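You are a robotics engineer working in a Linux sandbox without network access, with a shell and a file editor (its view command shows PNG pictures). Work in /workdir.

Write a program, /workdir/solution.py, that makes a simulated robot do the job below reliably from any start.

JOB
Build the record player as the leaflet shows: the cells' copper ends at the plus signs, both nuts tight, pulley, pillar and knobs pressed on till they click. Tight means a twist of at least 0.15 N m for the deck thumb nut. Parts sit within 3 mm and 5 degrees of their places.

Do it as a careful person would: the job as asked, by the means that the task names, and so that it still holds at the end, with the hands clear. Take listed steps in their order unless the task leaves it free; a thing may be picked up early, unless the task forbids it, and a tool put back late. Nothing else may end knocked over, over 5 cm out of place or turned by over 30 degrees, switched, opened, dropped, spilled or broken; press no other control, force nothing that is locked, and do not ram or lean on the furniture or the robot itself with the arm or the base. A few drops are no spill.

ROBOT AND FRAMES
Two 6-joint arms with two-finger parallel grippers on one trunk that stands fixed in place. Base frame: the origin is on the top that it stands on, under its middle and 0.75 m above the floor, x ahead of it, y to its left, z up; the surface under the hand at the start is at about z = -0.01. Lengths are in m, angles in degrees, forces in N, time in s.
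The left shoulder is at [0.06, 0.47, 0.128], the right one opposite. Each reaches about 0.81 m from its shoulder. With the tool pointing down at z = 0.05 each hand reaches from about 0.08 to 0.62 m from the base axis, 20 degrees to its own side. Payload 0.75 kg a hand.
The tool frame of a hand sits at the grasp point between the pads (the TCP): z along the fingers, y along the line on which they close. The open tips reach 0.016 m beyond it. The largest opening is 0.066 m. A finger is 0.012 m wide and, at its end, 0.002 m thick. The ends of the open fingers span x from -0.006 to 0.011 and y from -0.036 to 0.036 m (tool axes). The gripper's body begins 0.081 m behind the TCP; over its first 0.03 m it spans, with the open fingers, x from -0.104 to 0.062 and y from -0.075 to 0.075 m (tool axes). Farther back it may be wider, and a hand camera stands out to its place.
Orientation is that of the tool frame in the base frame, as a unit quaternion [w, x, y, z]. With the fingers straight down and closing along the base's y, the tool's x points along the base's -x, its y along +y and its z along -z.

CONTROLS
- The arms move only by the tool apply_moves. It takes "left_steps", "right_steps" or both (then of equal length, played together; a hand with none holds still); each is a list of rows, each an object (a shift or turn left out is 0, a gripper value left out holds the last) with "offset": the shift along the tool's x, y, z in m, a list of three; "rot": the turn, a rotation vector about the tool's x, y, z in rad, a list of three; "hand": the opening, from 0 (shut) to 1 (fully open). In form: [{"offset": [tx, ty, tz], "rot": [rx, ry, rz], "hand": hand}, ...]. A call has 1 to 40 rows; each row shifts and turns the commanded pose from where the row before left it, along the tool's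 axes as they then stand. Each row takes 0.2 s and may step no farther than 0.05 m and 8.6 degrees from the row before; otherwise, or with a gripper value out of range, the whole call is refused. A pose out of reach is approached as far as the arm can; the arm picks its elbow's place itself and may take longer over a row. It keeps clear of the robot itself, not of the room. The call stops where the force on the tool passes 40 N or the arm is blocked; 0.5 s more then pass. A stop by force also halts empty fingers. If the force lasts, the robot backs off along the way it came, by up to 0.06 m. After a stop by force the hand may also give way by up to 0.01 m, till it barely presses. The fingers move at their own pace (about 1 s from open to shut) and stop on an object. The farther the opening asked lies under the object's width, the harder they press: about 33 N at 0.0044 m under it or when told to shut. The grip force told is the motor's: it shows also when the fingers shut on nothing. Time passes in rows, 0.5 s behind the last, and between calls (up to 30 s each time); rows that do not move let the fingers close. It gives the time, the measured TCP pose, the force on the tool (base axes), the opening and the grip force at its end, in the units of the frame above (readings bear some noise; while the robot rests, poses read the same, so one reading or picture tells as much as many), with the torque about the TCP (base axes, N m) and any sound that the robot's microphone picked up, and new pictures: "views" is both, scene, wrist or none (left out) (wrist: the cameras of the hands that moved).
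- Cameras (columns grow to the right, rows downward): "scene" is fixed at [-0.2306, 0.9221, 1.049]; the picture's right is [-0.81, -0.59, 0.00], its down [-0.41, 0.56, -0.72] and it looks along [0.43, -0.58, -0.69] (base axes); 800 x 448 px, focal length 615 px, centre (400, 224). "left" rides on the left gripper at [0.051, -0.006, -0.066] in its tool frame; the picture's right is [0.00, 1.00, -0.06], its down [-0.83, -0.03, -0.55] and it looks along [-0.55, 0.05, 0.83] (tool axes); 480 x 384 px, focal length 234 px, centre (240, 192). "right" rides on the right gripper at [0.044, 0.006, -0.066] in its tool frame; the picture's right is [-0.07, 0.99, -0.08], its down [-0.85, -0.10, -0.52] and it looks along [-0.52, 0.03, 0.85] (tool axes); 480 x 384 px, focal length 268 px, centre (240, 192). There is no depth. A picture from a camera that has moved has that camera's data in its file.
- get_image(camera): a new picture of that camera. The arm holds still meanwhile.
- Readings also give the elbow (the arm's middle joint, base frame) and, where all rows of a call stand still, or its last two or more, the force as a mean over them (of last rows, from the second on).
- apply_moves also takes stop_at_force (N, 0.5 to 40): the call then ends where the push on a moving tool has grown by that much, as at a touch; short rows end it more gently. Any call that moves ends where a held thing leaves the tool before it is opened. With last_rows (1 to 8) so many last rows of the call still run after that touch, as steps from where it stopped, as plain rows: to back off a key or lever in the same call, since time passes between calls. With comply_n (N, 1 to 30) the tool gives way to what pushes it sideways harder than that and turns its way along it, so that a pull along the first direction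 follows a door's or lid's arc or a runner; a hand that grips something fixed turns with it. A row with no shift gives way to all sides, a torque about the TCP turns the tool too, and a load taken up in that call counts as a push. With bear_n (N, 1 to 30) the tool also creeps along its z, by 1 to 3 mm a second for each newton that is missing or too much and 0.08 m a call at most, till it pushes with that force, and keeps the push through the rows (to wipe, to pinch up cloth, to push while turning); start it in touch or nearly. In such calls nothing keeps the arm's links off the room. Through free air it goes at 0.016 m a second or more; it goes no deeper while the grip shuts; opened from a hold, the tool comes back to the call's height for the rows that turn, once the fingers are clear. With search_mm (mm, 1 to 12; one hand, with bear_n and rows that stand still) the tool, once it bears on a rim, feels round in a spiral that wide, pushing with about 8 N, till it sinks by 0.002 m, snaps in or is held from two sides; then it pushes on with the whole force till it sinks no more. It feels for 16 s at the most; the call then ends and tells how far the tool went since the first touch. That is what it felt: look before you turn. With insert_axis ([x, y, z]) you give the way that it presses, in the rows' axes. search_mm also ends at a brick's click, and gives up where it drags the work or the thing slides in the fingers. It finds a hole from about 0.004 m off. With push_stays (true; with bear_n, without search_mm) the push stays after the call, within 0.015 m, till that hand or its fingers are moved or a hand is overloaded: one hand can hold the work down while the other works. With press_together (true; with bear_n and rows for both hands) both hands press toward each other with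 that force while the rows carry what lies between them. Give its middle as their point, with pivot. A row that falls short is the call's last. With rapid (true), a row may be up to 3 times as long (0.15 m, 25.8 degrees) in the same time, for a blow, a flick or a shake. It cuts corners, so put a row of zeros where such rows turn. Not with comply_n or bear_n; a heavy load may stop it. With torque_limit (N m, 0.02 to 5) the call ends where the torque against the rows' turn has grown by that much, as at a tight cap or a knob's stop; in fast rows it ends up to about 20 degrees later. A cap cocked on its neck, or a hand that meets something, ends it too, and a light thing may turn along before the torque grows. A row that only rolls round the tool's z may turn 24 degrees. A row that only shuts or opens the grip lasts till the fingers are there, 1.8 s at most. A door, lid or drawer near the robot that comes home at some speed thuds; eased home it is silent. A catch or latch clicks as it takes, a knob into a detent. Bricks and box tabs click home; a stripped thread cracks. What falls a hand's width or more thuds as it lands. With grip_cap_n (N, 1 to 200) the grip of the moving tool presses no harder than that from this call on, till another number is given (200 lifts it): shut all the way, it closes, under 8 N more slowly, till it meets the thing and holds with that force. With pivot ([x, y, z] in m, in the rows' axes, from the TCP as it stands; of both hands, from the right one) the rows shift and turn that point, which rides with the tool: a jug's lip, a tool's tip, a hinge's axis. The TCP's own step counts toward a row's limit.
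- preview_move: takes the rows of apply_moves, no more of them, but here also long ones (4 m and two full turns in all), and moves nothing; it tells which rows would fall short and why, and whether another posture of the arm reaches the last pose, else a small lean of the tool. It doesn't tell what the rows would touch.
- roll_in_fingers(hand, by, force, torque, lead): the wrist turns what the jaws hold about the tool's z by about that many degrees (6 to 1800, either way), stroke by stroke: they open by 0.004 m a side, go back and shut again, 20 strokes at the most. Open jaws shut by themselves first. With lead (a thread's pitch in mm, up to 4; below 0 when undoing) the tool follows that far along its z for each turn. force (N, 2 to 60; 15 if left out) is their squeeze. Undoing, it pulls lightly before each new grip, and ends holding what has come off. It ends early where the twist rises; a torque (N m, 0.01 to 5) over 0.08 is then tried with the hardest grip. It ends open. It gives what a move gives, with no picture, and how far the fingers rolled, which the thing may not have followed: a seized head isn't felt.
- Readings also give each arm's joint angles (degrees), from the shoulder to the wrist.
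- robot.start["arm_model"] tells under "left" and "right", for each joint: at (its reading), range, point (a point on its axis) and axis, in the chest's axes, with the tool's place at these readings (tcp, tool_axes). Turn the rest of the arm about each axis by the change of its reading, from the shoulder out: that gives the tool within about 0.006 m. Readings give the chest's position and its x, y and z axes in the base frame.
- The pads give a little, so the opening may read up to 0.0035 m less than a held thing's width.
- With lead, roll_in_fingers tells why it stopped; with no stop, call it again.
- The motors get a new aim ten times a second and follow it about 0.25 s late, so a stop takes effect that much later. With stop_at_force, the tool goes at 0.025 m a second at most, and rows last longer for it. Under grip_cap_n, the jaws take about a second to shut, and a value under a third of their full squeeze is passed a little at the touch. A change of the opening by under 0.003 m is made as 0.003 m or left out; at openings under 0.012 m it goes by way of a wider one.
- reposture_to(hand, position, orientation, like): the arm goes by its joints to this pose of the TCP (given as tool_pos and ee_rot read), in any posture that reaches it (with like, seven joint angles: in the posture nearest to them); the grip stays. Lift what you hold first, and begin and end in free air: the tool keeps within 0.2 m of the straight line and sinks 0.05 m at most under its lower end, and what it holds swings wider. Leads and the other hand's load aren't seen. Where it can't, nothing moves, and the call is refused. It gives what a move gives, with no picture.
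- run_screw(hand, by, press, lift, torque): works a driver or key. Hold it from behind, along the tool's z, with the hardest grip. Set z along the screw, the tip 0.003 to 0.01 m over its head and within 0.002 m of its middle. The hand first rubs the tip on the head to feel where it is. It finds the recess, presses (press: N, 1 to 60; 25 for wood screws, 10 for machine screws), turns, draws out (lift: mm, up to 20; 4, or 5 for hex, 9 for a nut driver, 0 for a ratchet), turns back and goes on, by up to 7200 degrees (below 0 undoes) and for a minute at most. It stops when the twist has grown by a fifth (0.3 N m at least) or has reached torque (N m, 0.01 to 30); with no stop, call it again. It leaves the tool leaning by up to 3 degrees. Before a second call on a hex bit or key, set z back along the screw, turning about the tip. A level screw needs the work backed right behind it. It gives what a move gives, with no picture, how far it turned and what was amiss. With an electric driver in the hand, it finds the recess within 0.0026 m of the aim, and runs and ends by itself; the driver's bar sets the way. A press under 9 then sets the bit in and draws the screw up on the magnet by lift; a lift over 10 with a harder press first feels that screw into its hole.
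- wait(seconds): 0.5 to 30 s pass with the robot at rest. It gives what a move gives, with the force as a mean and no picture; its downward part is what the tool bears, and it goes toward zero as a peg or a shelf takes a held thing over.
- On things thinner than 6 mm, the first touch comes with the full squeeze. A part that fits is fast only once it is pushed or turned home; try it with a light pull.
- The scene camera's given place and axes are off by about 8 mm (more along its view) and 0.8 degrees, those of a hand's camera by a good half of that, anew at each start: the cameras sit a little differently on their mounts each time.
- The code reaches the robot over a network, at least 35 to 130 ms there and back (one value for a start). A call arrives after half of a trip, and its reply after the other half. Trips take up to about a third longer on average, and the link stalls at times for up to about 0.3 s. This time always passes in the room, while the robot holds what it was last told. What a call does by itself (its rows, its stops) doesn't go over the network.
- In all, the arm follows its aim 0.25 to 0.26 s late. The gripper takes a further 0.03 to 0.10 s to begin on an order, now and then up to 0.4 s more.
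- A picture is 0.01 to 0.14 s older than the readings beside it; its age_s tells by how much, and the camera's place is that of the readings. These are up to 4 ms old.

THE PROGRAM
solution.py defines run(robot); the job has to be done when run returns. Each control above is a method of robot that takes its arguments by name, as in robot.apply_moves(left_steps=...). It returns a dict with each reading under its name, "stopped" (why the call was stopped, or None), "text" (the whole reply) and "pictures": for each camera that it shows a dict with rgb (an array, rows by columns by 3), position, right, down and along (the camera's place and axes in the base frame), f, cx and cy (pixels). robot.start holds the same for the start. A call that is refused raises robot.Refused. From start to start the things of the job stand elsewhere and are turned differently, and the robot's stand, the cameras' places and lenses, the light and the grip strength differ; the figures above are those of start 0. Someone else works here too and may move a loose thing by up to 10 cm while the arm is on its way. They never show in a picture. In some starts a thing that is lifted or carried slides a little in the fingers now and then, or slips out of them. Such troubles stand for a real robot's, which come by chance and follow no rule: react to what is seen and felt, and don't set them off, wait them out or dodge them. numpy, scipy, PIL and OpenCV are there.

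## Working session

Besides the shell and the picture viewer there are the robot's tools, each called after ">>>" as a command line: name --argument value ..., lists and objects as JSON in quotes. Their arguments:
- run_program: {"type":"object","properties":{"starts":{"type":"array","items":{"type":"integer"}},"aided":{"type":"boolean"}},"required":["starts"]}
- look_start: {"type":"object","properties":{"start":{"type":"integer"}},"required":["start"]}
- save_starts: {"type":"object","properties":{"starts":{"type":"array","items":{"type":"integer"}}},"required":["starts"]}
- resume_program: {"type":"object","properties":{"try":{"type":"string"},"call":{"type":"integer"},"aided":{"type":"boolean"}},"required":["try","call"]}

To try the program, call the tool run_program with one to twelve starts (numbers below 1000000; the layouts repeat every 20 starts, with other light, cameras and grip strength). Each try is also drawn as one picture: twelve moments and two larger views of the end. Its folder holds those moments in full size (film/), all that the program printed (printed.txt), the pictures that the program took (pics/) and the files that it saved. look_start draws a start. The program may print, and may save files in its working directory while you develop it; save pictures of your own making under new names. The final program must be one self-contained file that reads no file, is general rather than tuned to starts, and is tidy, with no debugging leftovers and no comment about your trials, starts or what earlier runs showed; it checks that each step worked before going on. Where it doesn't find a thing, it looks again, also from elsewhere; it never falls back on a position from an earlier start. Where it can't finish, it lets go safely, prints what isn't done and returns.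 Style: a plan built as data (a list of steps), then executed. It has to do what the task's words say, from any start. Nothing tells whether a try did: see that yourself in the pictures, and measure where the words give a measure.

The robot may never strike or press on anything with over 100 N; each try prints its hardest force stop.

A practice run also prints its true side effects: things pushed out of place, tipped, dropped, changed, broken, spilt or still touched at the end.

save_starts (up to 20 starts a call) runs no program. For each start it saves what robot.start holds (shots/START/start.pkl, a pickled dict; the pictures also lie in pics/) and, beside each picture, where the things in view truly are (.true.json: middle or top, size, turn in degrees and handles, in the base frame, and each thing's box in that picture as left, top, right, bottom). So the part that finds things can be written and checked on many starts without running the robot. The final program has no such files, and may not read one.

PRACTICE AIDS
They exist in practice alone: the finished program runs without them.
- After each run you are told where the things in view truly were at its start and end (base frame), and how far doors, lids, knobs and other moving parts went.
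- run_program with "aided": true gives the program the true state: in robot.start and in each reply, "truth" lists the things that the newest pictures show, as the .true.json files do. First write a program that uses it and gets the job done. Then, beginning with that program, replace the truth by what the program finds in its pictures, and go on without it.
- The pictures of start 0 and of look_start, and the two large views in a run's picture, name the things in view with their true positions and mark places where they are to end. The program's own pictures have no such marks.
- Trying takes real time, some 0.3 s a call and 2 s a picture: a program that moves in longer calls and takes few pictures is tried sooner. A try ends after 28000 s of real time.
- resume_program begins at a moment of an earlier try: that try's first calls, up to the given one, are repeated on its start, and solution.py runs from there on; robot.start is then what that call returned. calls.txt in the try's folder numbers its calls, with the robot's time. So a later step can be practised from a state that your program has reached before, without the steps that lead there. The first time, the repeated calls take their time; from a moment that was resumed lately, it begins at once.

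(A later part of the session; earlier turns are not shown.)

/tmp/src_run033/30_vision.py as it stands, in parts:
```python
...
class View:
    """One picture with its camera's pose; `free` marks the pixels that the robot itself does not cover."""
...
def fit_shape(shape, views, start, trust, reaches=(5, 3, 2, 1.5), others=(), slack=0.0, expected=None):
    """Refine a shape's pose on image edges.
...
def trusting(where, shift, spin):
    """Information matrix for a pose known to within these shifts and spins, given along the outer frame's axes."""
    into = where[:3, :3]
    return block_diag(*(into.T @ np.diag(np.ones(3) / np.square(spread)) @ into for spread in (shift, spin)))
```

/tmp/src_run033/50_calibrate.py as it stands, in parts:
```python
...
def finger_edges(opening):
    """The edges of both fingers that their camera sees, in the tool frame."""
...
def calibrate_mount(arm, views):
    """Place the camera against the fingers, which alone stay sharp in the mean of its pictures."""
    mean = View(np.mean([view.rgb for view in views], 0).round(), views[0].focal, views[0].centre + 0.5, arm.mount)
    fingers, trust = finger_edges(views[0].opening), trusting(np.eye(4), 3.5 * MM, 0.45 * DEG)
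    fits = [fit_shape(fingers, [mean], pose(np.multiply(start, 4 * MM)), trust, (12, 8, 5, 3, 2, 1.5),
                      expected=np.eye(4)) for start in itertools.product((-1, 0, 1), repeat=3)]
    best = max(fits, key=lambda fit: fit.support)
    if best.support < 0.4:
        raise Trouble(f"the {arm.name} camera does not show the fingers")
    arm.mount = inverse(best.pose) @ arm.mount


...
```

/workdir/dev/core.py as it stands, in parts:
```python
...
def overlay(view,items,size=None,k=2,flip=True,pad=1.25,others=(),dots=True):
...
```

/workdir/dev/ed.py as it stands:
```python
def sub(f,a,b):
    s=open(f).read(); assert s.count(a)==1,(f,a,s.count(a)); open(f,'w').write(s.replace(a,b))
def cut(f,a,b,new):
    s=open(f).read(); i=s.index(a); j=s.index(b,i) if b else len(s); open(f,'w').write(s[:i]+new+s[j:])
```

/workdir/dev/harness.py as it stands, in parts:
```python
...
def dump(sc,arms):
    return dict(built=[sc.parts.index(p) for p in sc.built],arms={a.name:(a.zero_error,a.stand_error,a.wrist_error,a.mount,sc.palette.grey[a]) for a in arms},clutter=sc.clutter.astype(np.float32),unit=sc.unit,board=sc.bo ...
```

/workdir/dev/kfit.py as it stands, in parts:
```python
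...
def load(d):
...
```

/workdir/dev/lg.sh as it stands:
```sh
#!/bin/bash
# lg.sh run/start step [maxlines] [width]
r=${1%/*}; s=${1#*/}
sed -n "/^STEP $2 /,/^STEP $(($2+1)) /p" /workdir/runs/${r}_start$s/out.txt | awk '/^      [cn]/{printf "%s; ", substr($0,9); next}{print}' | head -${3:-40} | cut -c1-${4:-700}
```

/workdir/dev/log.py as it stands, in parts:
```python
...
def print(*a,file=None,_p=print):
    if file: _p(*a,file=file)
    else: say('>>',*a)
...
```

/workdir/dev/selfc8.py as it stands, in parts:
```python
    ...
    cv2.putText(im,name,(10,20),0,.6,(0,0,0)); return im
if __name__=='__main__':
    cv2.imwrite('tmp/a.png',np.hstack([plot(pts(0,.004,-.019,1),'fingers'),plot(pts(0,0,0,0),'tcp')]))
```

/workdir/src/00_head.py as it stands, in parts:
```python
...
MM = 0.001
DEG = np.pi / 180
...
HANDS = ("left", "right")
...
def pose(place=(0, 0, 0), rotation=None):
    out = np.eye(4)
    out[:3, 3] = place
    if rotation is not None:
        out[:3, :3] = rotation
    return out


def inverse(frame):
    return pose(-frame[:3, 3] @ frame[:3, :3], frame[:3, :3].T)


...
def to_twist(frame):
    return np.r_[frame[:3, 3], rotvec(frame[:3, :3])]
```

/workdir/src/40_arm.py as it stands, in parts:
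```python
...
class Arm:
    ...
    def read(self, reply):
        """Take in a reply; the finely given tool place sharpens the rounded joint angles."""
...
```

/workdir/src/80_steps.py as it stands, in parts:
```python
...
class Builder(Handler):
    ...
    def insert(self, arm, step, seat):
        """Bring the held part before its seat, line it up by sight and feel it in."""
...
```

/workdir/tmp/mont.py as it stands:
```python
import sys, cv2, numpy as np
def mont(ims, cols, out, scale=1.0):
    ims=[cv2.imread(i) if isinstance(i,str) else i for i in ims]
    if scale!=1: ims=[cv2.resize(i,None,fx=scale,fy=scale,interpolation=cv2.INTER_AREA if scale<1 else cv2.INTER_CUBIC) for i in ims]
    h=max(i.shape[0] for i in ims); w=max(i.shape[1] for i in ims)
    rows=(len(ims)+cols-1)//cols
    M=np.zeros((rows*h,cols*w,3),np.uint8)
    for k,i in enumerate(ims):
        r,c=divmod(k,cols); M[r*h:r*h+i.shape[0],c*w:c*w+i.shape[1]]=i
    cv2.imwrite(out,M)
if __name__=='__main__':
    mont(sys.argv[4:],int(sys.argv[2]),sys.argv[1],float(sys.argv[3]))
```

View /workdir/tmp/a.png

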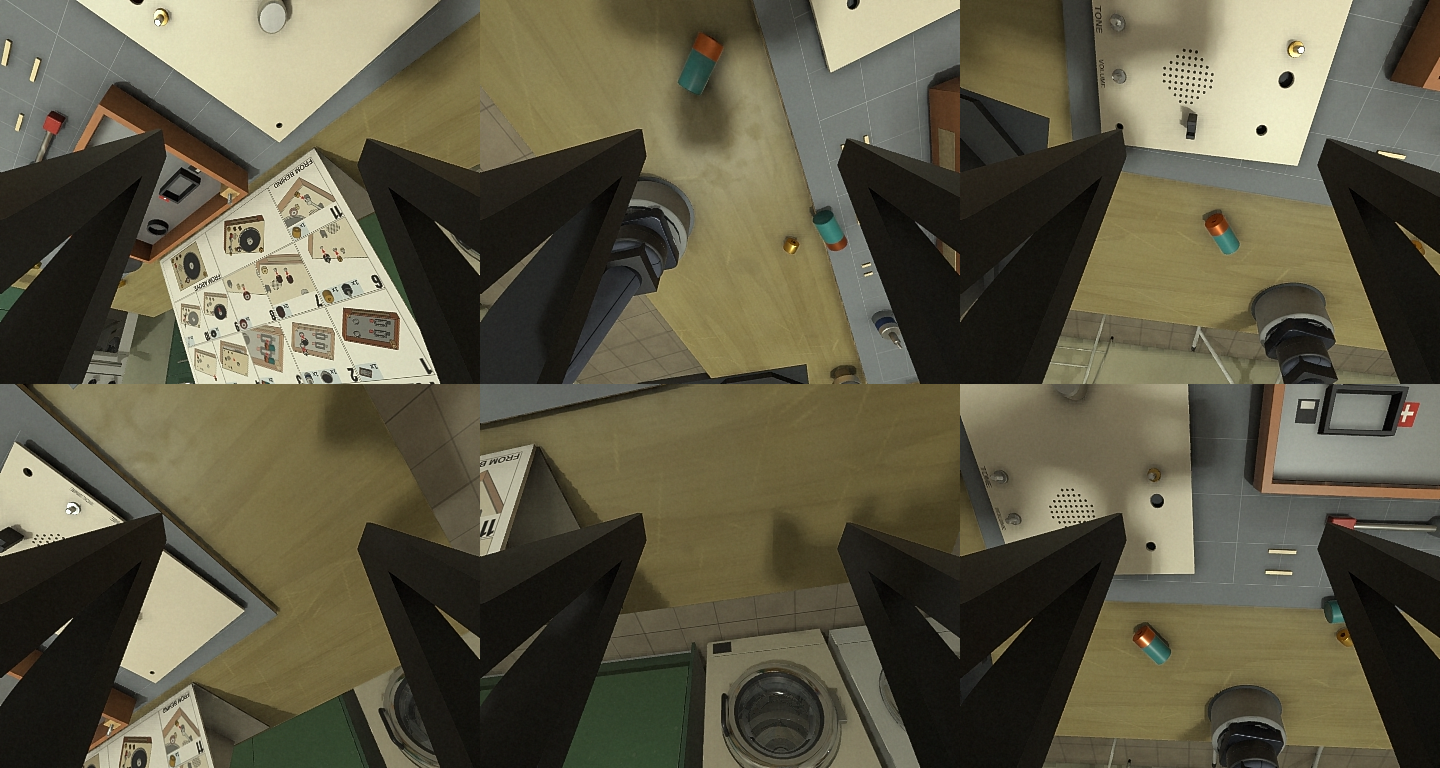

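```bash
cd /workdir && cat src/30_vision.py | sed -n 1,148p; sed -n 100,152p src/50_calibrate.py; cat dev/core.py
```

```text
# ---------------------------------------------------------------------------
# Pictures, and fitting shapes to their edges
# ---------------------------------------------------------------------------

OPPONENT = np.array([[1 / 3, 1 / 3, 1 / 3], [0.8, -0.8, 0], [0.35, 0.35, -0.7]], np.float32)


class View:
    """One picture with its camera's pose; `free` marks the pixels that the robot itself does not cover."""

    def __init__(self, rgb, focal, centre, camera_pose):
        self.rgb = np.ascontiguousarray(rgb, np.uint8)
        self.focal, self.centre, self.pose = focal, np.array(centre) - 0.5, camera_pose
        self.free = np.ones(self.rgb.shape[:2], np.uint8)

    def seen_from(self, frame):
        """The same picture with its camera's pose given in another frame."""
        other = copy.copy(self)
        other.pose = inverse(frame) @ self.pose
        return other

    @lru_cache(12)
    def slopes(self):
        """Colour gradients along columns and rows, and the contrast that counts as a clear edge at each pixel."""
        colour = cv2.GaussianBlur(cv2.transform(self.rgb.astype(np.float32), OPPONENT), (0, 0), 0.7)
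        clear = 1.2 + 0.02 * cv2.GaussianBlur(colour[..., 0], (0, 0), 2.0)
        return cv2.Scharr(colour, -1, 1, 0) / 32, cv2.Scharr(colour, -1, 0, 1) / 32, clear

    @lru_cache(6)
    def edge_field(self):
        """The edges, widened a little, as vectors of twice their normal's direction."""
        by_column, by_row, clear = self.slopes()
        doubled = ((by_column + 1j * by_row) ** 2).sum(-1)
        return ndimage.gaussian_filter(doubled / (abs(doubled) + 1.5 * clear ** 2), 0.7)

    def project(self, points):
        local = (points - self.pose[:3, 3]) @ self.pose[:3, :3]
        return local[..., :2] / np.maximum(local[..., 2:], 1e-4) * self.focal + self.centre

    def rays(self, pixels):
        flat = (np.asarray(pixels) - self.centre) / self.focal
        return unit(np.concatenate([flat, np.ones_like(flat[..., :1])], -1)) @ self.pose[:3, :3].T

    def shows(self, points):
        return lookup(self.free, self.project(points)) > 0


def lookup(image, pixels):
    """The image's values at the nearest pixels; zero outside it."""
    column, row = np.moveaxis(np.rint(np.clip(pixels, -1, 9999)).astype(np.int32), -1, 0)
    height, width, *channels = image.shape
    values = image.reshape(-1, *channels).take(row * width + column, axis=0, mode="clip")
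    values[(column < 0) | (column >= width) | (row < 0) | (row >= height)] = 0
    return values


def sample(image, pixels):
    return cv2.remap(image, pixels.astype(np.float32), None, cv2.INTER_CUBIC, borderMode=cv2.BORDER_REPLICATE)


def unhidden(view, shape, where, points, wanted, others):
    """The numbers of those wanted points of a placed shape that nothing hides from the view."""
    eye = apply(inverse(where), view.pose[:3, 3])
    index = np.flatnonzero(wanted & view.shows(apply(where, points)))
    index = index[~shape.hides(points[index], eye)]
    for other in others:
        index = index[~other.hides(apply(where, points[index]), view.pose[:3, 3])]
    return index


def visible_outline(view, shape, where, others=(), reach=2.0):
    """The edge points of a placed shape that the view can show: index, point, image normal and weight."""
    eye = apply(inverse(where), view.pose[:3, 3])
    points, insets, tangents, weight = shape.outline(eye, (reach + 1.5) / view.focal)
    index = unhidden(view, shape, where, points, weight > 0, others)
    points = (points + insets)[index]
    step = view.project(apply(where, points + 1e-5 * tangents[index])) - view.project(apply(where, points))
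    return index, points, unit(np.c_[step[:, 1], -step[:, 0]]), weight[index]


def find_edges(view, pixels, normals, reach):
    """Along each normal, the offset of the likeliest edge and how clear it is (0 to 1)."""
    offsets = np.arange(-int(2 * reach) - 1, int(2 * reach) + 2) / 2
    line = pixels[:, None] + offsets[:, None] * normals[:, None]
    side = np.c_[-normals[:, 1], normals[:, 0]][:, None]
    by_column, by_row, clear = view.slopes()
    by_column, by_row = (sum(sample(g, line + k * side) for k in (-1.2, 0, 1.2)) / 3 for g in (by_column, by_row))
    nx, ny = normals[:, None, :1], normals[:, None, 1:]
    across, along = norm(by_column * nx + by_row * ny), norm(by_row * nx - by_column * ny)
    strength = np.maximum(across - along, 0) / sample(clear, line)
    before, here, after = across[:, :-2], across[:, 1:-1], across[:, 2:]
    strength = (strength * lookup(view.free, line))[:, 1:-1] * (here >= before) * (here > after)
    found = offsets[1:-1] + 0.25 * (before - after) / np.minimum(before - 2 * here + after, -1e-6)
    appeal = strength / (strength + 2.5) * np.exp(-(offsets[1:-1] / reach) ** 2)
    best = np.arange(len(pixels)), appeal.argmax(1)
    return np.clip(found[best], -reach - 1, reach + 1), strength[best] ** 2 / (strength[best] ** 2 + 0.5)


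@dataclass
class Fit:
    pose: np.ndarray
    support: float = 0.0        # share of the expected outline that the pictures confirm
    stretch: float = 0.0        # by what share the shape looks larger than it is modelled


def fit_shape(shape, views, start, trust, reaches=(5, 3, 2, 1.5), others=(), slack=0.0, expected=None):
    """Refine a shape's pose on image edges.

    `trust` is the information matrix of the expected pose, for twists in the shape's frame;
    `slack` is how far each camera may stand off its given place.
    """
    where = start
    expected = start if expected is None else expected
    for reach in reaches:
        terms = []
        for view in views:
            _, points, normals, weight = visible_outline(view, shape, where, others, reach)
            if len(points) < 4:
                continue
            offset, clear = find_edges(view, view.project(apply(where, points)), normals, reach)
            into = inverse(view.pose) @ where
            local = apply(into, points)
            pull = np.c_[normals, -dot(normals, local[:, :2]) / local[:, 2]] * view.focal / local[:, 2:]
            pull = pull @ into[:3, :3]
            play = normals * slack * view.focal / local[:, 2:]
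            terms.append((np.c_[pull, np.cross(points, pull)], play, offset, clear, weight, dot(pull, points)))
        if not terms:
            return Fit(where)
        offset, clear, weight, growth = (np.concatenate([term[i] for term in terms]) for i in (2, 3, 4, 5))
        jacobian = np.c_[np.vstack([term[0] for term in terms]), block_diag(*(term[1] for term in terms))]
        prior = block_diag(trust, np.eye(2 * len(terms)))
        drift = np.r_[to_twist(inverse(where) @ expected), np.zeros(2 * len(terms))]
        miss = offset
        for width in np.array([0.7, 0.45, 0.3, 0.3]) * reach:
            share = weight * clear / (1 + (miss / width) ** 2) ** 2 / (0.4 * reach) ** 2
            normal = jacobian.T @ (jacobian * share[:, None])
            step = np.linalg.solve(normal + prior, jacobian.T @ (share * offset) + prior @ drift)
            miss = offset - jacobian @ step
        where = where @ from_twist(step)
    support = np.sum(weight * clear * np.exp(-(miss / 0.9) ** 2)) / np.sum(weight)
    growth -= jacobian @ np.linalg.solve(normal + prior, jacobian.T @ (share * growth))
    return Fit(where, support, share * growth @ miss / (share * growth @ growth + 1))


def trusting(where, shift, spin):
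    """Information matrix for a pose known to within these shifts and spins, given along the outer frame's axes."""
    into = where[:3, :3]
    return block_diag(*(into.T @ np.diag(np.ones(3) / np.square(spread)) @ into for spread in (shift, spin)))
        """Give the arms these errors; returns where that puts the camera of each view."""
        for arm, (zero, stand, wrist) in zip(self.arms, errors[:36].reshape(2, 3, 6)):
            arm.zero_error, arm.stand_error, arm.wrist_error = zero, from_twist(stand), from_twist(wrist)
        return np.concatenate([arm.tool_at(readings) @ arm.mount for arm, readings in zip(self.arms, self.readings)])

    @staticmethod
    def solve(misses, weights, values, prior, widths):
        """Robust least squares; misses beyond each of the widths in turn count less and less."""
        for width in widths:
            miss = misses(values)
            slopes = np.transpose([(misses(values + 1e-6 * step) - miss) / 1e-6 for step in np.eye(len(values))])
            share = 0.2 * weights / (width ** 2 * (1 + (miss / width) ** 2) ** 1.5)
            values = values - np.linalg.solve(slopes.T @ (slopes * share[:, None]) + prior,
                                              slopes.T @ (share * miss) + prior @ values)
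        return values

    def on_features(self):
        self.adopt(self.solve(lambda errors: crossings(self.cameras(errors), self.pairs, self.rays)[0], 1.0,
                              self.errors, self.prior, np.r_[np.geomspace(4, 0.15, 14), 0.15, 0.15] * DEG))

    def on_things(self, things, reach):
        """Refine on the edges of level things, whose poses follow; returns by what share they look too small."""
        number, index, points, planes, weights = edge_sightings(self.views, things, reach)
        level = [pose(thing.pose[:3, 3], turn(heading(thing.pose[:3, 0]) * EZ)) for thing in things]

        def placed(values):
            return np.array([where @ from_twist(twist) for where, twist in zip(level, values[36:-1].reshape(-1, 6))])

        def misses(values):
            cameras, frames = self.cameras(values), placed(values)[index]
            sight = np.einsum("nij,nj->ni", frames[:, :3, :3], points * (1 + values[-1])) + frames[:, :3, 3]
            off_plane = np.einsum("ni,nij,nj->n", unit(sight - cameras[number, :3, 3]), cameras[number, :3, :3], planes)
            return np.r_[crossings(cameras, self.pairs, self.rays)[0], off_plane]

        values = np.r_[self.errors, np.ravel([to_twist(inverse(a) @ b.pose) for a, b in zip(level, things)]), 0]
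        upright = trusting(np.eye(4), 0.1, (0.03 * DEG, 0.03 * DEG, 1))
        values = self.solve(misses, np.r_[np.full(len(self.pairs), 0.5), weights], values,
                            block_diag(self.prior, *[upright] * len(things), 100), np.array([0.1, 0.06]) * reach * DEG)
        self.adopt(values[:36])
        for thing, where in zip(things, placed(values)):
            thing.pose = where
        return values[-1]

    def points(self):
        """Where matching rays meet."""
        miss, points = crossings(self.cameras(self.errors), self.pairs, self.rays)
        return points[(abs(miss) < 0.4 * DEG) & np.isfinite(points[:, 0])]


ERROR_SPREAD = np.r_[np.radians([1.0, 1, 1, 2, 2, 4]), np.repeat([1.5 * MM, 0.2 * DEG, 1.2 * MM, 0.6 * DEG], 3)]
FINGER_LINES = (((-1.48, 0, 15.85), (8.78, 0, 15.85), 1), ((-1.48, 0, 15.85), (-9.6, 0, -35), 1),
                ((8.78, 0.7, 15.85), (17.7, 11.7, -20), 1), ((12.35, 0, 1.5), (17.7, 0, -20), 0.3),
                ((4.72, 0, -5.28), (0.24, 0, -30), 0.5), ((4.72, 0, -5.28), (13.2, 0, -35), 1))
import glob,sys,pickle,json,time,os
sys.path[:0]=['/workdir/tmp']
from mont import mont
for f in sorted(glob.glob('/workdir/src/*.py')): exec(compile(open(f).read(),f,'exec'),globals())
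np.set_printoptions(precision=2,suppress=True,linewidth=200)
def truth(st):
    seen={}
    for c in ['scene','left','right']:
        for t in json.load(open(f'/workdir/shots/{st%20}/pics/000_{c}.true.json'))['things']: seen[(t['name'],tuple(t['centre']))]=t
    return list(seen.values())
def overlay(view,items,size=None,k=2,flip=True,pad=1.25,others=(),dots=True):
    pts=[]
    for sh,T in items:
        i,p,n,w=visible_outline(view,sh,T,others); pts.append(view.project(apply(T,p)))
    H,W=view.rgb.shape[:2]
    if size and len(pts[0]):
        lo,hi=pts[0].min(0),pts[0].max(0); c=(lo+hi)/2; k=size/((hi-lo).max()*pad+6); out=(size,size)
    elif size: c=np.array([W-1,H-1])/2; k=size/W; out=(size,size)
    else: c=np.array([W-1,H-1])/2; out=(int(W*k),int(H*k))
    s=-k if flip else k; o=(np.array(out)-1)/2-s*c
    src=view.rgb[...,::-1].copy(); src[...,0]=np.where(view.free>0,src[...,0],src[...,0]//2+60)
    im=cv2.warpAffine(src,np.array([[s,0,o[0]],[0,s,o[1]]]),out,flags=cv2.INTER_CUBIC)
    for P,col in zip(pts if dots else [],itertools.cycle([(0,255,0),(255,0,255),(255,255,0),(0,128,255)])):
        for u in P*s+o: cv2.circle(im,tuple((u*16).astype(int)),14,col,-1,cv2.LINE_AA,4)
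    return im
class FakeRobot:
    def preview_move(s,**k): pass
    def __init__(s,st): s.start=pickle.load(open(f'/workdir/shots/{st}/start.pkl','rb'))
def load_survey(st):
    rb=FakeRobot(st); arms={h:Arm(rb,h) for h in HANDS}; views=[]
    f=sorted(glob.glob(f'/workdir/runs/*_start{st}/survey.pkl'))[-1]
    for h,q,o,p,t in pickle.load(open(f,'rb')):
        a=arms[h]; a.joints,a.opening=q,o
        v=HandView(a,p); v.given=pose(p['position'],np.transpose([p['right'],p['down'],p['along']])); views.append(v)
    return rb,arms,views
def load_cal(st):
    rb,arms,views=load_survey(st); c,pts=pickle.load(open(f'/workdir/tmp/cal{st}.pkl','rb'))
    for h in HANDS: arms[h].zero_error,arms[h].mount=c[h]
    for v in views: v.place()
    return rb,arms,views,pts
def ortho(views,z,step=.0015,x=(.68,0),y=(.56,-.56),far=.45):
    g=np.stack(np.meshgrid(np.arange(*x,-step),np.arange(*y,-step),[z],indexing='ij'),-1)[:,:,0].astype(np.float32); S=[]
    for v in views:
        u=v.project(g); im=sample(v.rgb,u).astype(np.float16); im[(lookup(v.free,u)==0)|(norm(g-v.pose[:3,3])>far)]=np.nan; S.append(im)
    S=np.sort(np.array(S),0); n=np.isfinite(S).sum(0)
    return np.nan_to_num(np.take_along_axis(S,(n//2)[None],0)[0]).astype(np.uint8)[...,::-1].copy()
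NAMES={'record player case':CASE,'deck plate':DECK,'turntable motor':MOTOR,'small loudspeaker':SPEAKER,'baby cell':CELL,'idler wheel':IDLER,'turntable platter':PLATTER,'tone arm':TONE_ARM,'counterweight':WEIGHT,'deck thumb nut':NUT,'motor pulley':PULLEY,'tone arm pillar':PILLAR,'push-on control cap':KNOB}
def truth_map(T,case):
    c=[t for t in T if t['name']=='record player case'][0]
    return case@inverse(pose(np.r_[c['centre'][:2],c['foot_top_z'][0]],turn(EZ*c['yaw']*DEG)))
def records(f):
    out=[]
    with open(f,'rb') as h:
        while True:
            try: out.append(pickle.load(h))
            except EOFError: return out
def as_view(r):
    v=View(r['rgb'],r['f'],(240,192),r['pose']); v.free=r['free']; return v
KN={k.name:k for k in KINDS+(CASE,DECK)}
def misfits(views,plates):
    out=[]
    for v in views:
        o=[]
        for th in plates:
            i,p,n,w=visible_outline(v,th.shape,th.pose,[x for x in plates[:2] if x is not th],5)
            if len(p)>8:
                off,cl=find_edges(v,v.project(apply(th.pose,p)),n,5); o.append((n,off,cl*w))
        x=np.zeros(2)
        if o:
            n,off,w=(np.concatenate(c) for c in zip(*o))
            for k in range(6):
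                W=w/(1+((off-n@x)/1)**2)**2; x=np.linalg.solve(n.T@(n*W[:,None])+np.eye(2)*.3,n.T@(W*off))
        out.append(norm(x))
    return np.array(out)
```

```bash
cd /workdir && cat dev/relive.py; cat runs/034_start66/pics/000_left.json | head -c 900; echo; ls runs/034_start66 runs/034_start66/pics | head -20; cat full.py
```

```text
exec(open('/workdir/dev/core.py').read()); exec(open('/workdir/dev/harness.py').read())
import functools
@functools.cache
def recs(r): return records(f'/workdir/runs/{r.split("/")[0]}_start{r.split("/")[1]}/views.pkl')
def relive(r,pics):
    S=records(f'/workdir/runs/{r.split("/")[0]}_start{r.split("/")[1]}/states.pkl'); R=recs(r); rb=FakeRobot(int(r.split('/')[1])%20); A=[Arm(rb,h) for h in HANDS]
    s=[x for x in S if PLAN[x['step']].what==R[pics[-1]]['tag']][0]; d=dict(S[0],**s); d['parts']=R[pics[-1]]['parts']; sc=restore(A,d); V=[]
    for n in pics:
        v=as_view(R[n]); v.arm=A[HANDS.index(R[n]['hand'])]; v.tool=R[n]['tool']; V.append(v)
    return sc,V,A
def part_of(sc,name,v): return min((p for p in sc.parts if p.kind.name.startswith(name)),key=lambda p:norm(p.middle-apply(v.tool,(0,0,.06))))
def surveyed(r):
    sc,_,A=relive(r,(36,)); V=[]
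    for R in recs(r)[:36]:
        v=as_view(R); v.arm=a=A[HANDS.index(R['hand'])]; v.tool=a.tool_at(R['joints']); v.pose=v.tool@a.mount; V.append(v)
    return sc,V,A
{"position": [0.3418, 0.4626, 0.3341], "right": [-0.0325, 0.9992, -0.0234], "down": [0.8108, 0.04, 0.5841], "along": [0.5845, 0.0, -0.8114], "f": 261.5, "cx": 240.0, "cy": 192.0, "age_s": 0.019}
runs/034_start66:
calls.txt
film
film.png
moves.pkl
out.txt
pics
printed.txt
solution.py
views.pkl

runs/034_start66/pics:
000_left.json
000_left.png
000_right.json
000_right.png
000_scene.json
000_scene.png
007_left.json
007_left.png
_run=run
def run(robot):
    _run(Tap(robot)); say('END',CTX['n'],'t',CTX['t'],'cpu %d'%time.process_time())
```

```bash
cd /workdir && cat > dev/t_mount.py <<'E'
exec(open('/workdir/dev/core.py').read())
import os
C='/workdir/tmp/means.pkl'; D=pickle.load(open(C,'rb')) if os.path.exists(C) else {}
for d in sorted(glob.glob('/workdir/runs/0[2-9]*_start*/views.pkl')):
    key=d.split('/')[-2]
    if (key,'left') in D or any(k[0][4:]==key[4:] for k in D): continue
    R=[]
    with open(d,'rb') as h:
        try:
            for i in range(36): R.append(pickle.load(h))
        except EOFError: continue
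    if [r['hand'] for r in R]!=['left']*18+['right']*18: continue
    for h in HANDS:
        V=[r for r in R if r['hand']==h]; D[key,h]=(np.mean([r['rgb'] for r in V],0).round().astype(np.uint8),V[0]['f'],inverse(V[0]['tool'])@V[0]['pose'],V[0]['opening'])
pickle.dump(D,open(C,'wb'))
if __name__=='__main__':
  o=[]
  for k,(rgb,f,mount,op) in D.items():
    mean=View(rgb,f,(240,192),mount); fingers,trust=finger_edges(op),trusting(np.eye(4),3.5*MM,.45*DEG)
    fits=[fit_shape(fingers,[mean],pose(np.multiply(s,4*MM)),trust,(12,8,5,3,2,1.5),expected=np.eye(4)) for s in itertools.product((-1,0,1),repeat=3)]
    b=max(fits,key=lambda f:f.support); o.append((b.support,k,sum(f.support>b.support-.03 for f in fits),to_twist(b.pose)/np.repeat((MM,DEG),3),mount[:3,3]/MM,f,op))
  o.sort(key=lambda x:x[0])
  for x in o[:8]+o[-2:]: print('%.2f'%x[0],*x[1:])
  print(len(o),np.std([x[3] for x in o],0),abs(np.array([x[3] for x in o])).max(0))
E
python3 dev/t_mount.py
```

```text
0.39 ('034_start66', 'left') 2 [ 6.61 -1.88  3.9  -0.52  0.56  0.38] [ 55.15  -6.16 -68.34] 261.5 0.0659
0.79 ('021_start18', 'right') 1 [ 8.83 -0.01 -6.75  0.56  1.46 -0.4 ] [ 44.84   8.17 -65.62] 221.5 0.0659
0.79 ('034_start72', 'right') 3 [ 7.33  2.05 -5.42 -0.57  1.01 -0.11] [ 51.4   -2.93 -69.37] 275.0 0.066
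0.82 ('034_start74', 'left') 7 [ 3.95 -1.63 -4.02  0.23  0.35 -0.05] [ 47.     0.19 -66.29] 262.4 0.066
0.82 ('034_start68', 'right') 8 [-3.48  2.45 -2.26 -0.96 -0.51 -0.34] [ 50.77  -3.14 -66.29] 261.6 0.066
0.82 ('021_start7', 'left') 7 [ 3.45 -0.94 -7.27 -0.14  0.42  0.19] [ 48.57  -6.7  -67.11] 265.1 0.066
0.84 ('029_start40', 'left') 8 [ 3.92 -0.94 -4.98 -0.81  0.47  0.25] [ 47.32  -8.1  -66.34] 221.4 0.066
0.84 ('034_start74', 'right') 3 [ 6.79  1.58 -8.16  0.57  0.35  0.18] [ 54.55   4.   -67.75] 258.5 0.066
0.96 ('033_start61', 'right') 6 [-4.22 -1.3   0.41  0.22 -0.02  0.  ] [ 47.88   0.46 -70.3 ] 228.8 0.0661
0.96 ('029_start49', 'right') 6 [-1.59 -1.    3.76  0.02  0.18  0.52] [ 47.09   1.51 -65.24] 245.0 0.0659
100 [3.6  2.32 4.36 0.68 0.61 0.39] [ 9.21  5.67 11.6   1.77  1.93  0.96]
```

```bash
cd /workdir && cat > /tmp/m2.py <<'E'
__name__='x'; exec(open('/workdir/dev/t_mount.py').read())
o=[]; t=time.time()
for k,(rgb,f,mount,op) in D.items():
    if k not in (('034_start66','left'),('021_start18','right'),('034_start72','right'),('034_start74','right')): continue
    mean=View(rgb,f,(240,192),mount); fingers,trust=finger_edges(op),trusting(np.eye(4),3.5*MM,.45*DEG)
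    fits=[fit_shape(fingers,[mean],pose(mount[:3,:3]@np.multiply(s,(3.5*MM,3.5*MM,7*MM))),trust,(12,8,5,3,2,1.5),expected=np.eye(4)) for s in itertools.product(range(-3,4),repeat=3)]
    b=max(fits,key=lambda f:f.support); o.append((b.support,k,sum(f.support>b.support-.03 for f in fits),to_twist(b.pose)/np.repeat((MM,DEG),3),to_twist(inverse(mount)@inverse(b.pose)@mount)/np.repeat((MM,DEG),3)))
    if '66' in k[0]: cv2.imwrite('/workdir/tmp/a.png',overlay(mean,[(fingers,b.pose),(fingers,np.eye(4))]))
for x in o: print('%.2f'%x[0],*x[1:])
print(time.time()-t)
E
python3 /tmp/m2.py
```

```text
0.79 ('021_start18', 'right') 10 [ 8.83 -0.02 -6.77  0.57  1.47 -0.4 ] [ 0.08  1.36 10.54 -1.45  0.17  0.72]
0.89 ('034_start66', 'left') 9 [10.63  0.33 -4.87 -0.88  0.95 -0.24] [ 0.67  4.33 10.17 -0.91 -0.89 -0.34]
0.79 ('034_start72', 'right') 12 [ 7.33  2.05 -5.42 -0.57  1.01 -0.11] [-0.57  0.9   8.77 -1.03 -0.5  -0.19]
0.84 ('034_start74', 'right') 11 [ 6.79  1.58 -8.16  0.57  0.35  0.18] [-2.52 -0.1  10.55 -0.32  0.58  0.21]
16.043772220611572
```

View /workdir/tmp/a.png

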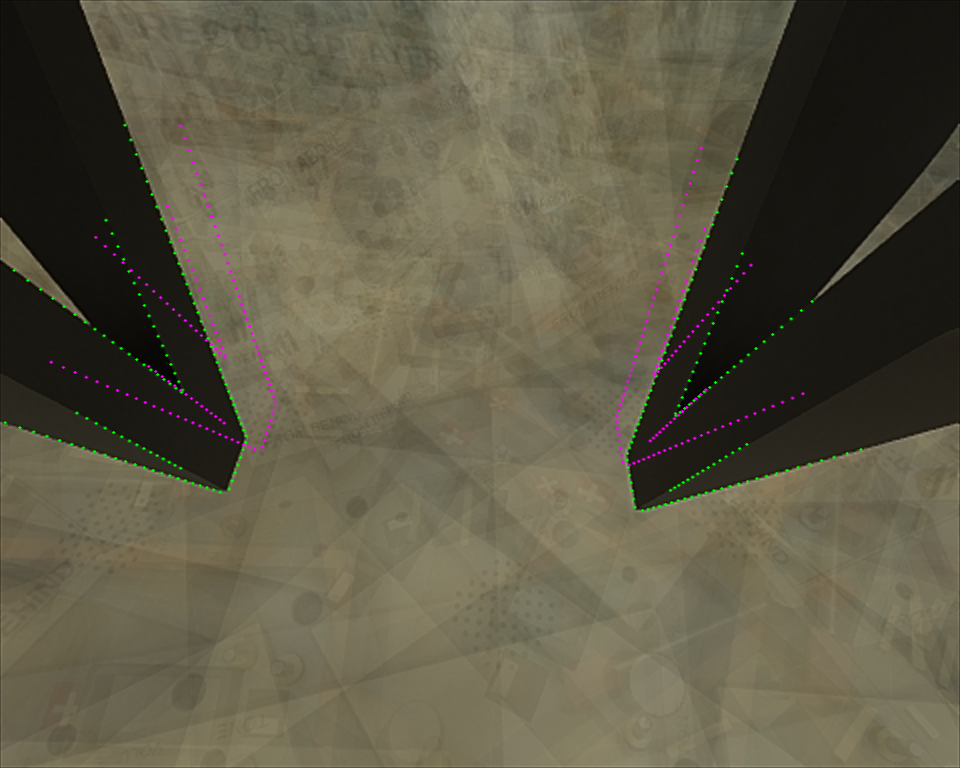

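```bash
cd /workdir && python3 - <<'E'
import sys; sys.path.insert(0,'dev')
from ed import *
f='src/50_calibrate.py'
cut(f,'    fits = [fit_shape(fingers, [mean]','    if best.support','''    shifts = np.multiply(list(itertools.product(range(-3, 4), repeat=3)), (3.5 * MM, 3.5 * MM, 7 * MM))
    best = max((fit_shape(fingers, [mean], pose(arm.mount[:3, :3] @ shift), trust, (12, 8, 5, 3, 2, 1.5),
                          expected=np.eye(4)) for shift in shifts), key=lambda fit: fit.support)
''')
E
bash dev/lg.sh 034/60 4 34 3000 | sed 's/\] 0 /]/g'
```

```text
STEP 4 deck over the studs call 262 t 524.8 real 520
  measure deck  0.83 moved [0.1 0.4 -0.3] tilt 0 pic 71
    follow [0.4 -0.2 -0.1] 0.80 pic 72
  picked left lean 1 off [-0.1 0.0 0.7] w 22.4/22.7 33N
    grip moved [2.3 -0.0 -0.8] [-0.3 -11.3 0.2] pic 73
    sight case 0.00 [0.0 0.0 -0.0]
    grip moved [-0.8 -0.2 1.1] [0.1 -1.3 -9.9] pic 74
    sight case 0.00 [0.0 0.0 -0.0]
[1.2 1.1 4.3]6; [1.1 1.1 4.2]8; [0.9 1.3 3.6]10; [1.3 1.0 3.6]-1; [1.3 1.0 3.5]8; [1.3 0.7 3.8]-0; [1.5 0.6 3.8] +2 0; [1.7 0.4 3.7] +2 8; [-0.8 -0.4 3.8]-3; [-1.0 -1.1 3.5]11; [-1.1 -0.8 3.2]14; [-0.5 -1.7 3.2]-0; [-0.2 -1.9 3.2] +2 1; [-0.1 -1.9 3.2] +2 8; [-1.5 -0.5 3.6]-4; [0.7 -0.9 3.5]-1; [0.8 -0.9 3.7]4; [1.3 -1.1 3.7]-1; [1.7 -1.4 3.6] +2 5; [1.8 -1.5 3.5] +2 9; [-0.2 -0.2 3.3]2; [-0.6 0.3 2.9]3; [-0.9 0.4 2.8]10; [-0.7 0.2 3.0]-1; [-0.4 0.0 3.0] +2 1; [-0.3 -0.1 2.9] +2 8; [-1.9 2.7 3.2]-4; [0.7 -0.8 3.2]3; [0.5 -0.1 3.2]2; [0.3 -0.0 2.9]8; [1.0 -0.5 3.1]-3; [1.0 -0.5 3.2] +2 1; [1.1 -0.6 3.1] +2 7; [1.0 -0.6 3.0] +2 4; [1.1 -0.6 3.0] +2 8; [0.3 0.3 3.2]0; [-0.3 0.8 3.0]0; [-0.1 0.8 2.7]13; [-0.3 0.7 2.8]-1; [-0.2 0.6 2.8] +2 2; [-0.1 0.6 2.8] +2 6; [-0.2 0.7 2.7] +2 6; [-0.0 0.6 2.7] +2 8; [0.1 0.2 2.8]-2; [-0.3 0.2 2.9]2; [-0.4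 0.2 2.6]9; [0.1 -0.2 2.7]-0; [0.3 -0.3 3.0] +2 3; [0.3 -0.3 3.0] +3 12; [-0.8 -0.1 3.0]0; [-1.1 0.2 2.8]11; [-1.2 0.3 2.6]9; [-1.7 0.4 2.8]-0; [-1.6 0.3 2.8] +2 0; [-1.5 0.2 2.7] +2 4; [-1.3 0.1 2.7] +3 7; [-1.2 -0.0 2.7] +2 9;   NOT IN pecks 8 at [-1.2 -0.0 2.7] lean 13
    grip moved [-1.4 0.2 0.5] [0.1 -9.6 1.9] pic 75
    sight case 0.00 [0.0 0.0 -0.0]
[-9.9 8.3 -7.8]14;    TEXT stops so far: 1, the hardest at 55 N
   TEXT stopped in row 3 (left hand): the force on the tool passed its limit at 55 N (the readings are from after the stop)
>> deck over the studs: stopped in row 3 (left hand): the force on the tool passed its limit at 55 N (the readings are from after the stop); the commanded pose is now the measured one; looking again
  put down at [391.7 376.2 13.2] tilt 0
    grip moved [-2.7 0.2 -0.7] [0.2 -0.7 0.1] pic 76
[-0.2 0.4 -2.8]2; [-0.5 0.5 -3.8]9; [-0.3 0.5 -4.0]11; [-0.3 0.5 -3.8]4;   measure case  0.68 moved [-0.2 0.3 -0.1] tilt 0 pic 78
  measure deck FAILED 0.17 moved [0.0 0.0 0.0] tilt 0 pic 80
  find_again deck True moved [5.0 9.2 2.5] pic 84
  measure deck  0.77 moved [0.5 -0.1 -0.1] tilt 0 pic 86
    follow [0.3 -0.0 -0.4] 0.35 pic 87
  picked left lean 0 off [0.3 -0.0 -0.2] w 22.5/22.7 33N
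   TEXT stops so far: 1, the hardest at 55 N
   TEXT stopped in row 17 (left hand): the held thing left the tool
>> deck over the studs: stopped in row 17 (left hand): the held thing left the tool; the commanded pose is now the measured one; looking again
  measure case  0.62 moved [-0.1 -0.2 0.1] tilt 0 pic 89
  find_again deck False moved [0.0 0.0 0.0] pic 93
  find_again deck False moved [0.0 0.0 0.0] pic 129
>> deck over the studs: the deck is lost; looking again
  measure case  0.62 moved [0.1 -0.0 0.0] tilt 0 pic 131
  measure deck FAILED 0.06 moved [0.0 0.0 0.0] tilt 1 pic 133
  find_again deck False moved [0.0 0.0 0.0] pic 137
  find_again deck False moved [0.0 0.0 0.0] pic 173
>> deck over the studs: the deck is lost; looking again
```

View /workdir/runs/034_start60/film.png

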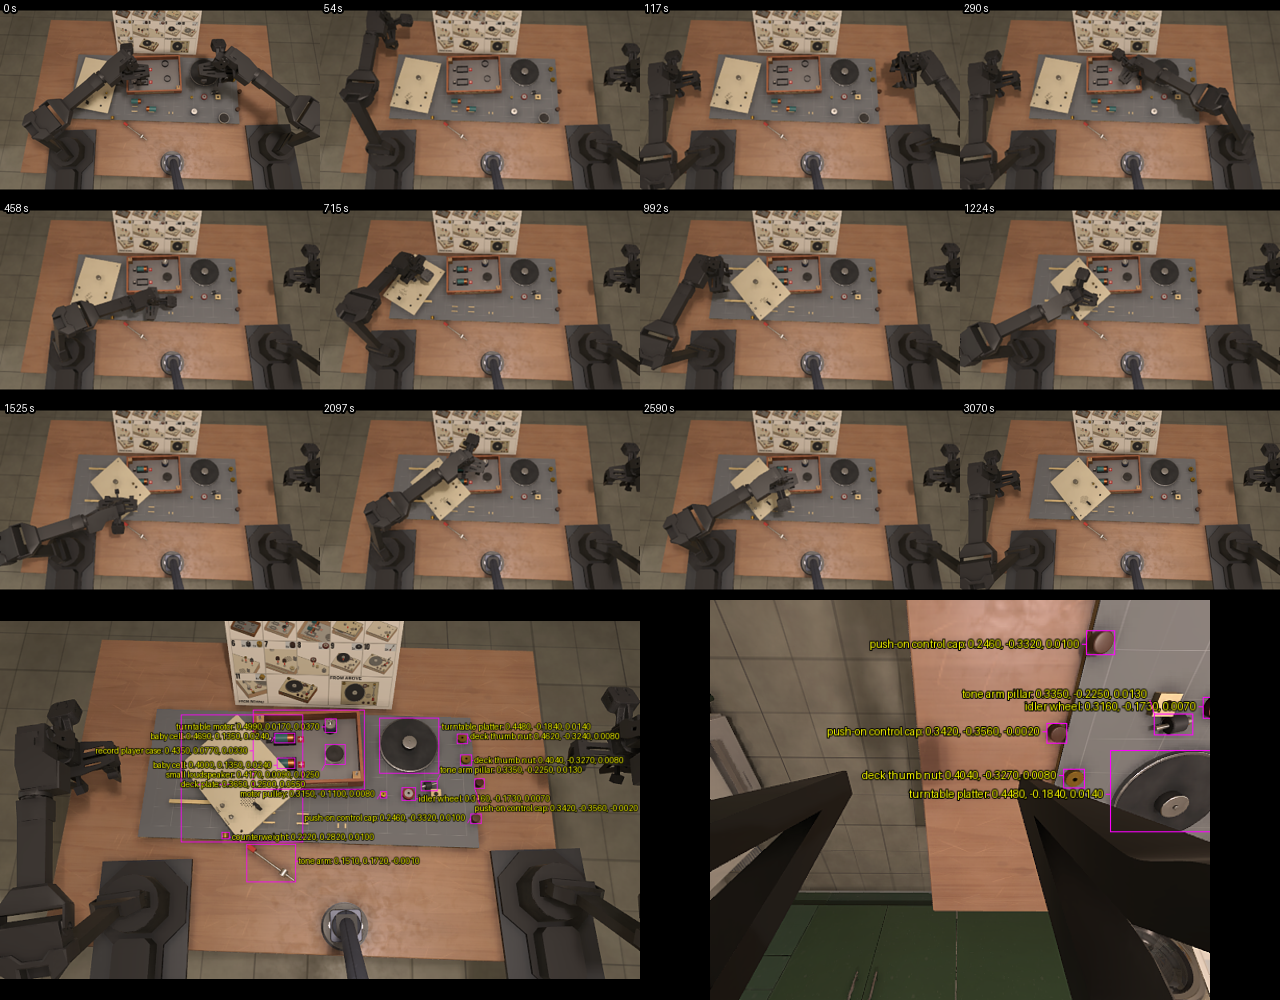

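```bash
cd /workdir && cat dev/show.py; python3 dev/show.py 3 520 034/60:72 034/60:73 034/60:74 034/60:75 034/60:76 034/62:72; grep -A6 "^STEP 4" runs/03[34]_start*/out.txt runs/029_start*/out.txt | grep "grip moved" | cut -c6-90 | head -40; sed -n 1,75p src/55_find.py
```

```text
exec(open('/workdir/dev/core.py').read())
# usage: show.py cols size  run:pic[:kind] ...   (kind: crop on that part; "-" no overlay)
import functools
@functools.cache
def recs(r): return records(glob.glob(f'/workdir/runs/{r.split("/")[0]}_start{r.split("/")[1]}/views.pkl')[0])
def draw(spec,size):
    r,n,*k=spec.split(':'); R=recs(r)[int(n)]; v=as_view(R); v.rgb=(255*(v.rgb/255)**.7).astype(np.uint8); k=k[0] if k else ''
    items=[(nm,KN[nm].build(Shape(R['unit']/MM)),p) for nm,p in R['parts'] or []]
    if R['held']: items.insert(0,(R['held'],KN[R['held']].build(Shape(R['unit']/MM)),R['tool']@R['grip']))
    items.sort(key=lambda i:(not i[0].startswith(k.strip('-+') or '?'),norm(apply(i[2],i[1].middle)-R['tool'][:3,3])))
    it=[i[1:] for i in items]
    if k.endswith('+'): return cv2.putText(overlay(v,[i[1:] for i in items if i[0].startswith(k[:-1])][:1],k=size/384),spec,(3,14),0,.45,(0,255,255))
    if k.strip('-'): it=it[:1]
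    if k.strip('-'):
        im=overlay(v,it,size,pad=1.7,dots='-' not in k)
    else: im=overlay(v,it,k=size/384,dots='-' not in k)
    return cv2.putText(im,spec,(3,14),0,.45,(0,255,255))
if __name__=='__main__': mont([draw(s,int(sys.argv[2])) for s in sys.argv[3:]],int(sys.argv[1]),'/workdir/tmp/a.png')
033_start61/out.txt-    grip moved [0.4 0.0 -0.1] [-0.2 -0.1 -0.1] pic 73
033_start61/out.txt-    grip moved [-0.0 -0.0 -0.0] [-0.0 0.0 0.1] pic 74
033_start63/out.txt-    grip moved [-0.2 0.1 0.1] [0.1 -0.1 -0.1] pic 84
033_start63/out.txt-    grip moved [-0.0 0.1 0.1] [0.1 -0.1 -0.1] pic 85
033_start64/out.txt-    grip moved [0.2 -0.1 0.2] [-0.1 -0.5 0.0] pic 84
033_start64/out.txt-    grip moved [-0.0 -0.0 0.1] [0.0 0.1 0.1] pic 85
033_start69/out.txt-    grip moved [1.3 0.2 2.0] [0.6 -2.2 -0.0] pic 84
033_start69/out.txt-    grip moved [-0.1 0.1 0.1] [0.3 -0.1 -0.0] pic 85
033_start71/out.txt-    grip moved [0.2 -0.0 -0.1] [-0.2 -0.2 -0.0] pic 73
033_start71/out.txt-    grip moved [1.0 0.0 0.3] [0.1 0.4 -0.1] pic 74
033_start75/out.txt-    grip moved [0.0 0.0 -0.4] [0.5 0.3 -0.1] pic 73
033_start75/out.txt-    grip moved [0.4 0.0 -0.4] [0.6 -0.1 0.3] pic 74
033_start76/out.txt-    grip moved [0.1 0.0 -0.2] [-0.3 -0.1 0.0] pic 76
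033_start76/out.txt-    grip moved [0.0 0.0 -0.0] [-0.0 -0.0 0.0] pic 77
033_start77/out.txt-    grip moved [-0.8 -0.1 -0.1] [-0.0 0.5 -0.4] pic 73
033_start77/out.txt-    grip moved [-0.1 -0.0 0.0] [-0.0 0.0 -0.0] pic 74
033_start78/out.txt-    grip moved [1.8 0.1 2.8] [0.3 0.1 -0.5] pic 92
033_start78/out.txt-    grip moved [-0.1 0.0 0.0] [0.1 0.0 -0.0] pic 93
033_start79/out.txt-    grip moved [0.1 0.0 0.1] [0.1 0.1 -0.0] pic 79
033_start79/out.txt-    grip moved [-0.0 -0.0 -0.0] [-0.0 -0.0 0.1] pic 80
034_start60/out.txt-    grip moved [2.3 -0.0 -0.8] [-0.3 -11.3 0.2] pic 73
034_start60/out.txt-    grip moved [-0.8 -0.2 1.1] [0.1 -1.3 -9.9] pic 74
034_start62/out.txt-    grip moved [-0.2 0.1 -0.2] [-0.2 -0.1 -0.1] pic 73
034_start62/out.txt-    grip moved [0.0 0.1 -0.0] [0.1 -0.2 -0.0] pic 74
034_start65/out.txt-    grip moved [0.5 0.3 -1.8] [-0.3 0.4 -1.1] pic 73
034_start65/out.txt-    grip moved [0.0 0.0 -0.0] [-0.1 0.0 0.0] pic 74
034_start67/out.txt-    grip moved [0.1 0.1 0.2] [0.2 0.0 -0.1] pic 73
034_start67/out.txt-    grip moved [-0.0 0.0 0.1] [0.1 0.0 -0.0] pic 74
034_start68/out.txt-    grip moved [0.5 0.1 -0.0] [-0.1 0.1 -0.1] pic 84
034_start68/out.txt-    grip moved [0.5 0.1 -1.3] [0.1 0.1 -2.0] pic 85
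034_start70/out.txt-    grip moved [1.6 0.1 2.5] [0.0 -1.8 -0.1] pic 73
034_start70/out.txt-    grip moved [-0.0 0.0 0.1] [0.2 -0.3 0.1] pic 74
034_start72/out.txt-    grip moved [0.1 0.0 0.1] [-0.1 -0.0 0.0] pic 79
034_start72/out.txt-    grip moved [-0.0 0.0 0.1] [0.0 -0.1 0.0] pic 80
034_start73/out.txt-    grip moved [0.1 0.1 -0.1] [-0.1 -0.1 -0.1] pic 73
034_start73/out.txt-    grip moved [0.0 0.1 -0.0] [0.0 -0.2 0.0] pic 74
034_start74/out.txt-    grip moved [-0.3 -0.1 -0.1] [-0.1 0.0 0.1] pic 87
034_start74/out.txt-    grip moved [0.0 -0.0 -0.0] [-0.0 -0.0 0.0] pic 88
029_start40/out.txt-    grip moved [0.3 0.1 0.1] [0.1 -0.1 -0.1] pic 73
029_start40/out.txt-    grip moved [-0.0 0.2 0.2] [0.2 -0.1 -0.1] pic 74
# ---------------------------------------------------------------------------
# Finding things in pictures
# ---------------------------------------------------------------------------

GRID_STEP = 3 * MM
GRID = np.stack(np.meshgrid(np.arange(-0.06, 0.74, GRID_STEP), np.arange(-0.66, 0.66, GRID_STEP), [0.0],
                            indexing="ij"), -1)[:, :, 0]


def peaks(score, apart, count):
    """The grid places of the highest local maxima."""
    top = (score == ndimage.maximum_filter(score, 2 * int(apart / GRID_STEP) + 1)) & (score > 0)
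    return [tuple(cell) for cell in np.argwhere(top)[np.argsort(-score[top])[:count]]]


def level_edges(views, height):
    """Edges on which the views agree at this height, as vectors of twice their direction."""
    total, count = 0.0, 0.5
    for view in views:
        pixels = view.project(GRID + np.multiply.outer(height, EZ))
        shown = cv2.erode(lookup(view.free, pixels), np.ones((3, 3))) * (norm(GRID - view.pose[:3, 3]) < 0.5)
        plan = sample(cv2.GaussianBlur(view.rgb, (0, 0), 1.2), pixels).astype(np.float32) @ OPPONENT.T
        doubled = ((cv2.Sobel(plan, -1, 0, 1) + 1j * cv2.Sobel(plan, -1, 1, 0)) ** 2).sum(-1)
        total, count = total + shown * doubled / (abs(doubled) + 40 ** 2), count + shown
    return ndimage.gaussian_filter(total / count, 1.0)


def rectangles(views, height, half, scales, count=3):
    """Likely level rectangles of this size: the pose of their middle, and their scale."""
    spectrum = np.fft.fft2(level_edges(views, height))
    options = list(itertools.product(scales, np.arange(0, np.pi, 6 / max(half))))
    corners = np.array([complex(i * half[0], j * half[1]) for i, j in SQUARE]) * MM / GRID_STEP
    sides = np.roll(corners, -1) - corners
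    border = corners + np.linspace(0, 1, 200)[:, None] * sides
    best, choice = np.zeros(spectrum.shape), np.zeros(spectrum.shape, int)
    for index, (scale, yaw) in enumerate(options):
        cells, template = np.rint(border * scale * np.exp(1j * yaw)), np.zeros_like(spectrum)
        np.add.at(template, (cells.real.astype(int), cells.imag.astype(int)),
                  np.broadcast_to(-(sides * np.exp(1j * yaw)) ** 2 / abs(sides), cells.shape))
        score = np.fft.ifft2(spectrum * np.fft.fft2(template).conj()).real
        best, choice = np.maximum(best, score), np.where(score > best, index, choice)
    return [(pose(GRID[cell] + height * EZ, turn(options[choice[cell]][1] * EZ)), options[choice[cell]][0])
            for cell in peaks(best, 0.03, count)]


def circles(views, height, radius):
    """For each grid place, how well the views show a level circle round it."""
    reach = np.arange(-int(radius / GRID_STEP) - 2, int(radius / GRID_STEP) + 3)
    offset = reach[:, None] + 1j * reach
    band = np.exp(-(abs(offset) - radius / GRID_STEP) ** 2)
    return ndimage.correlate(level_edges(views, height), band * np.exp(2j * np.angle(offset)) / band.sum()).real


def nearest_views(views, points, count):
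    """The views that show most of these points, and largest."""
    points = np.reshape(points, (-1, 3))
    worth = [np.mean(view.shows(points) / norm(points - view.pose[:3, 3])) for view in views]
    return [views[i] for i in np.argsort(worth)[::-1][:count] if worth[i] > 0]


class Palette:
    """Tells how surely a pixel shows a paint rather than the usual colours of the workplace."""

    LOW, STEP, SIZE = np.array([-1.1, -1.7, -2.2]), np.array([0.06, 0.06, 0.15]), (46, 46, 24)

    def __init__(self, views, board_points, table_points):
        def colours(view, points):
            return lookup(view.rgb, view.project(points[view.shows(points)]))

        self.grey = {arm: np.median(np.vstack([colours(view, board_points) for view in views if view.arm is arm]), 0)
                     for arm in {view.arm for view in views}}
        seen = np.concatenate([self.bins(colours(view, table_points), view.arm) for view in views])
        usual = ndimage.gaussian_filter(np.bincount(seen, minlength=np.prod(self.SIZE)).reshape(self.SIZE) / len(seen), 0.7)
        centres = self.LOW + self.STEP * np.indices(self.SIZE).reshape(3, -1).T
        self.odds = np.array([np.exp(-0.5 * norm((centres - mean) / spread) ** 2) for mean, spread in PAINTS.values()])
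```

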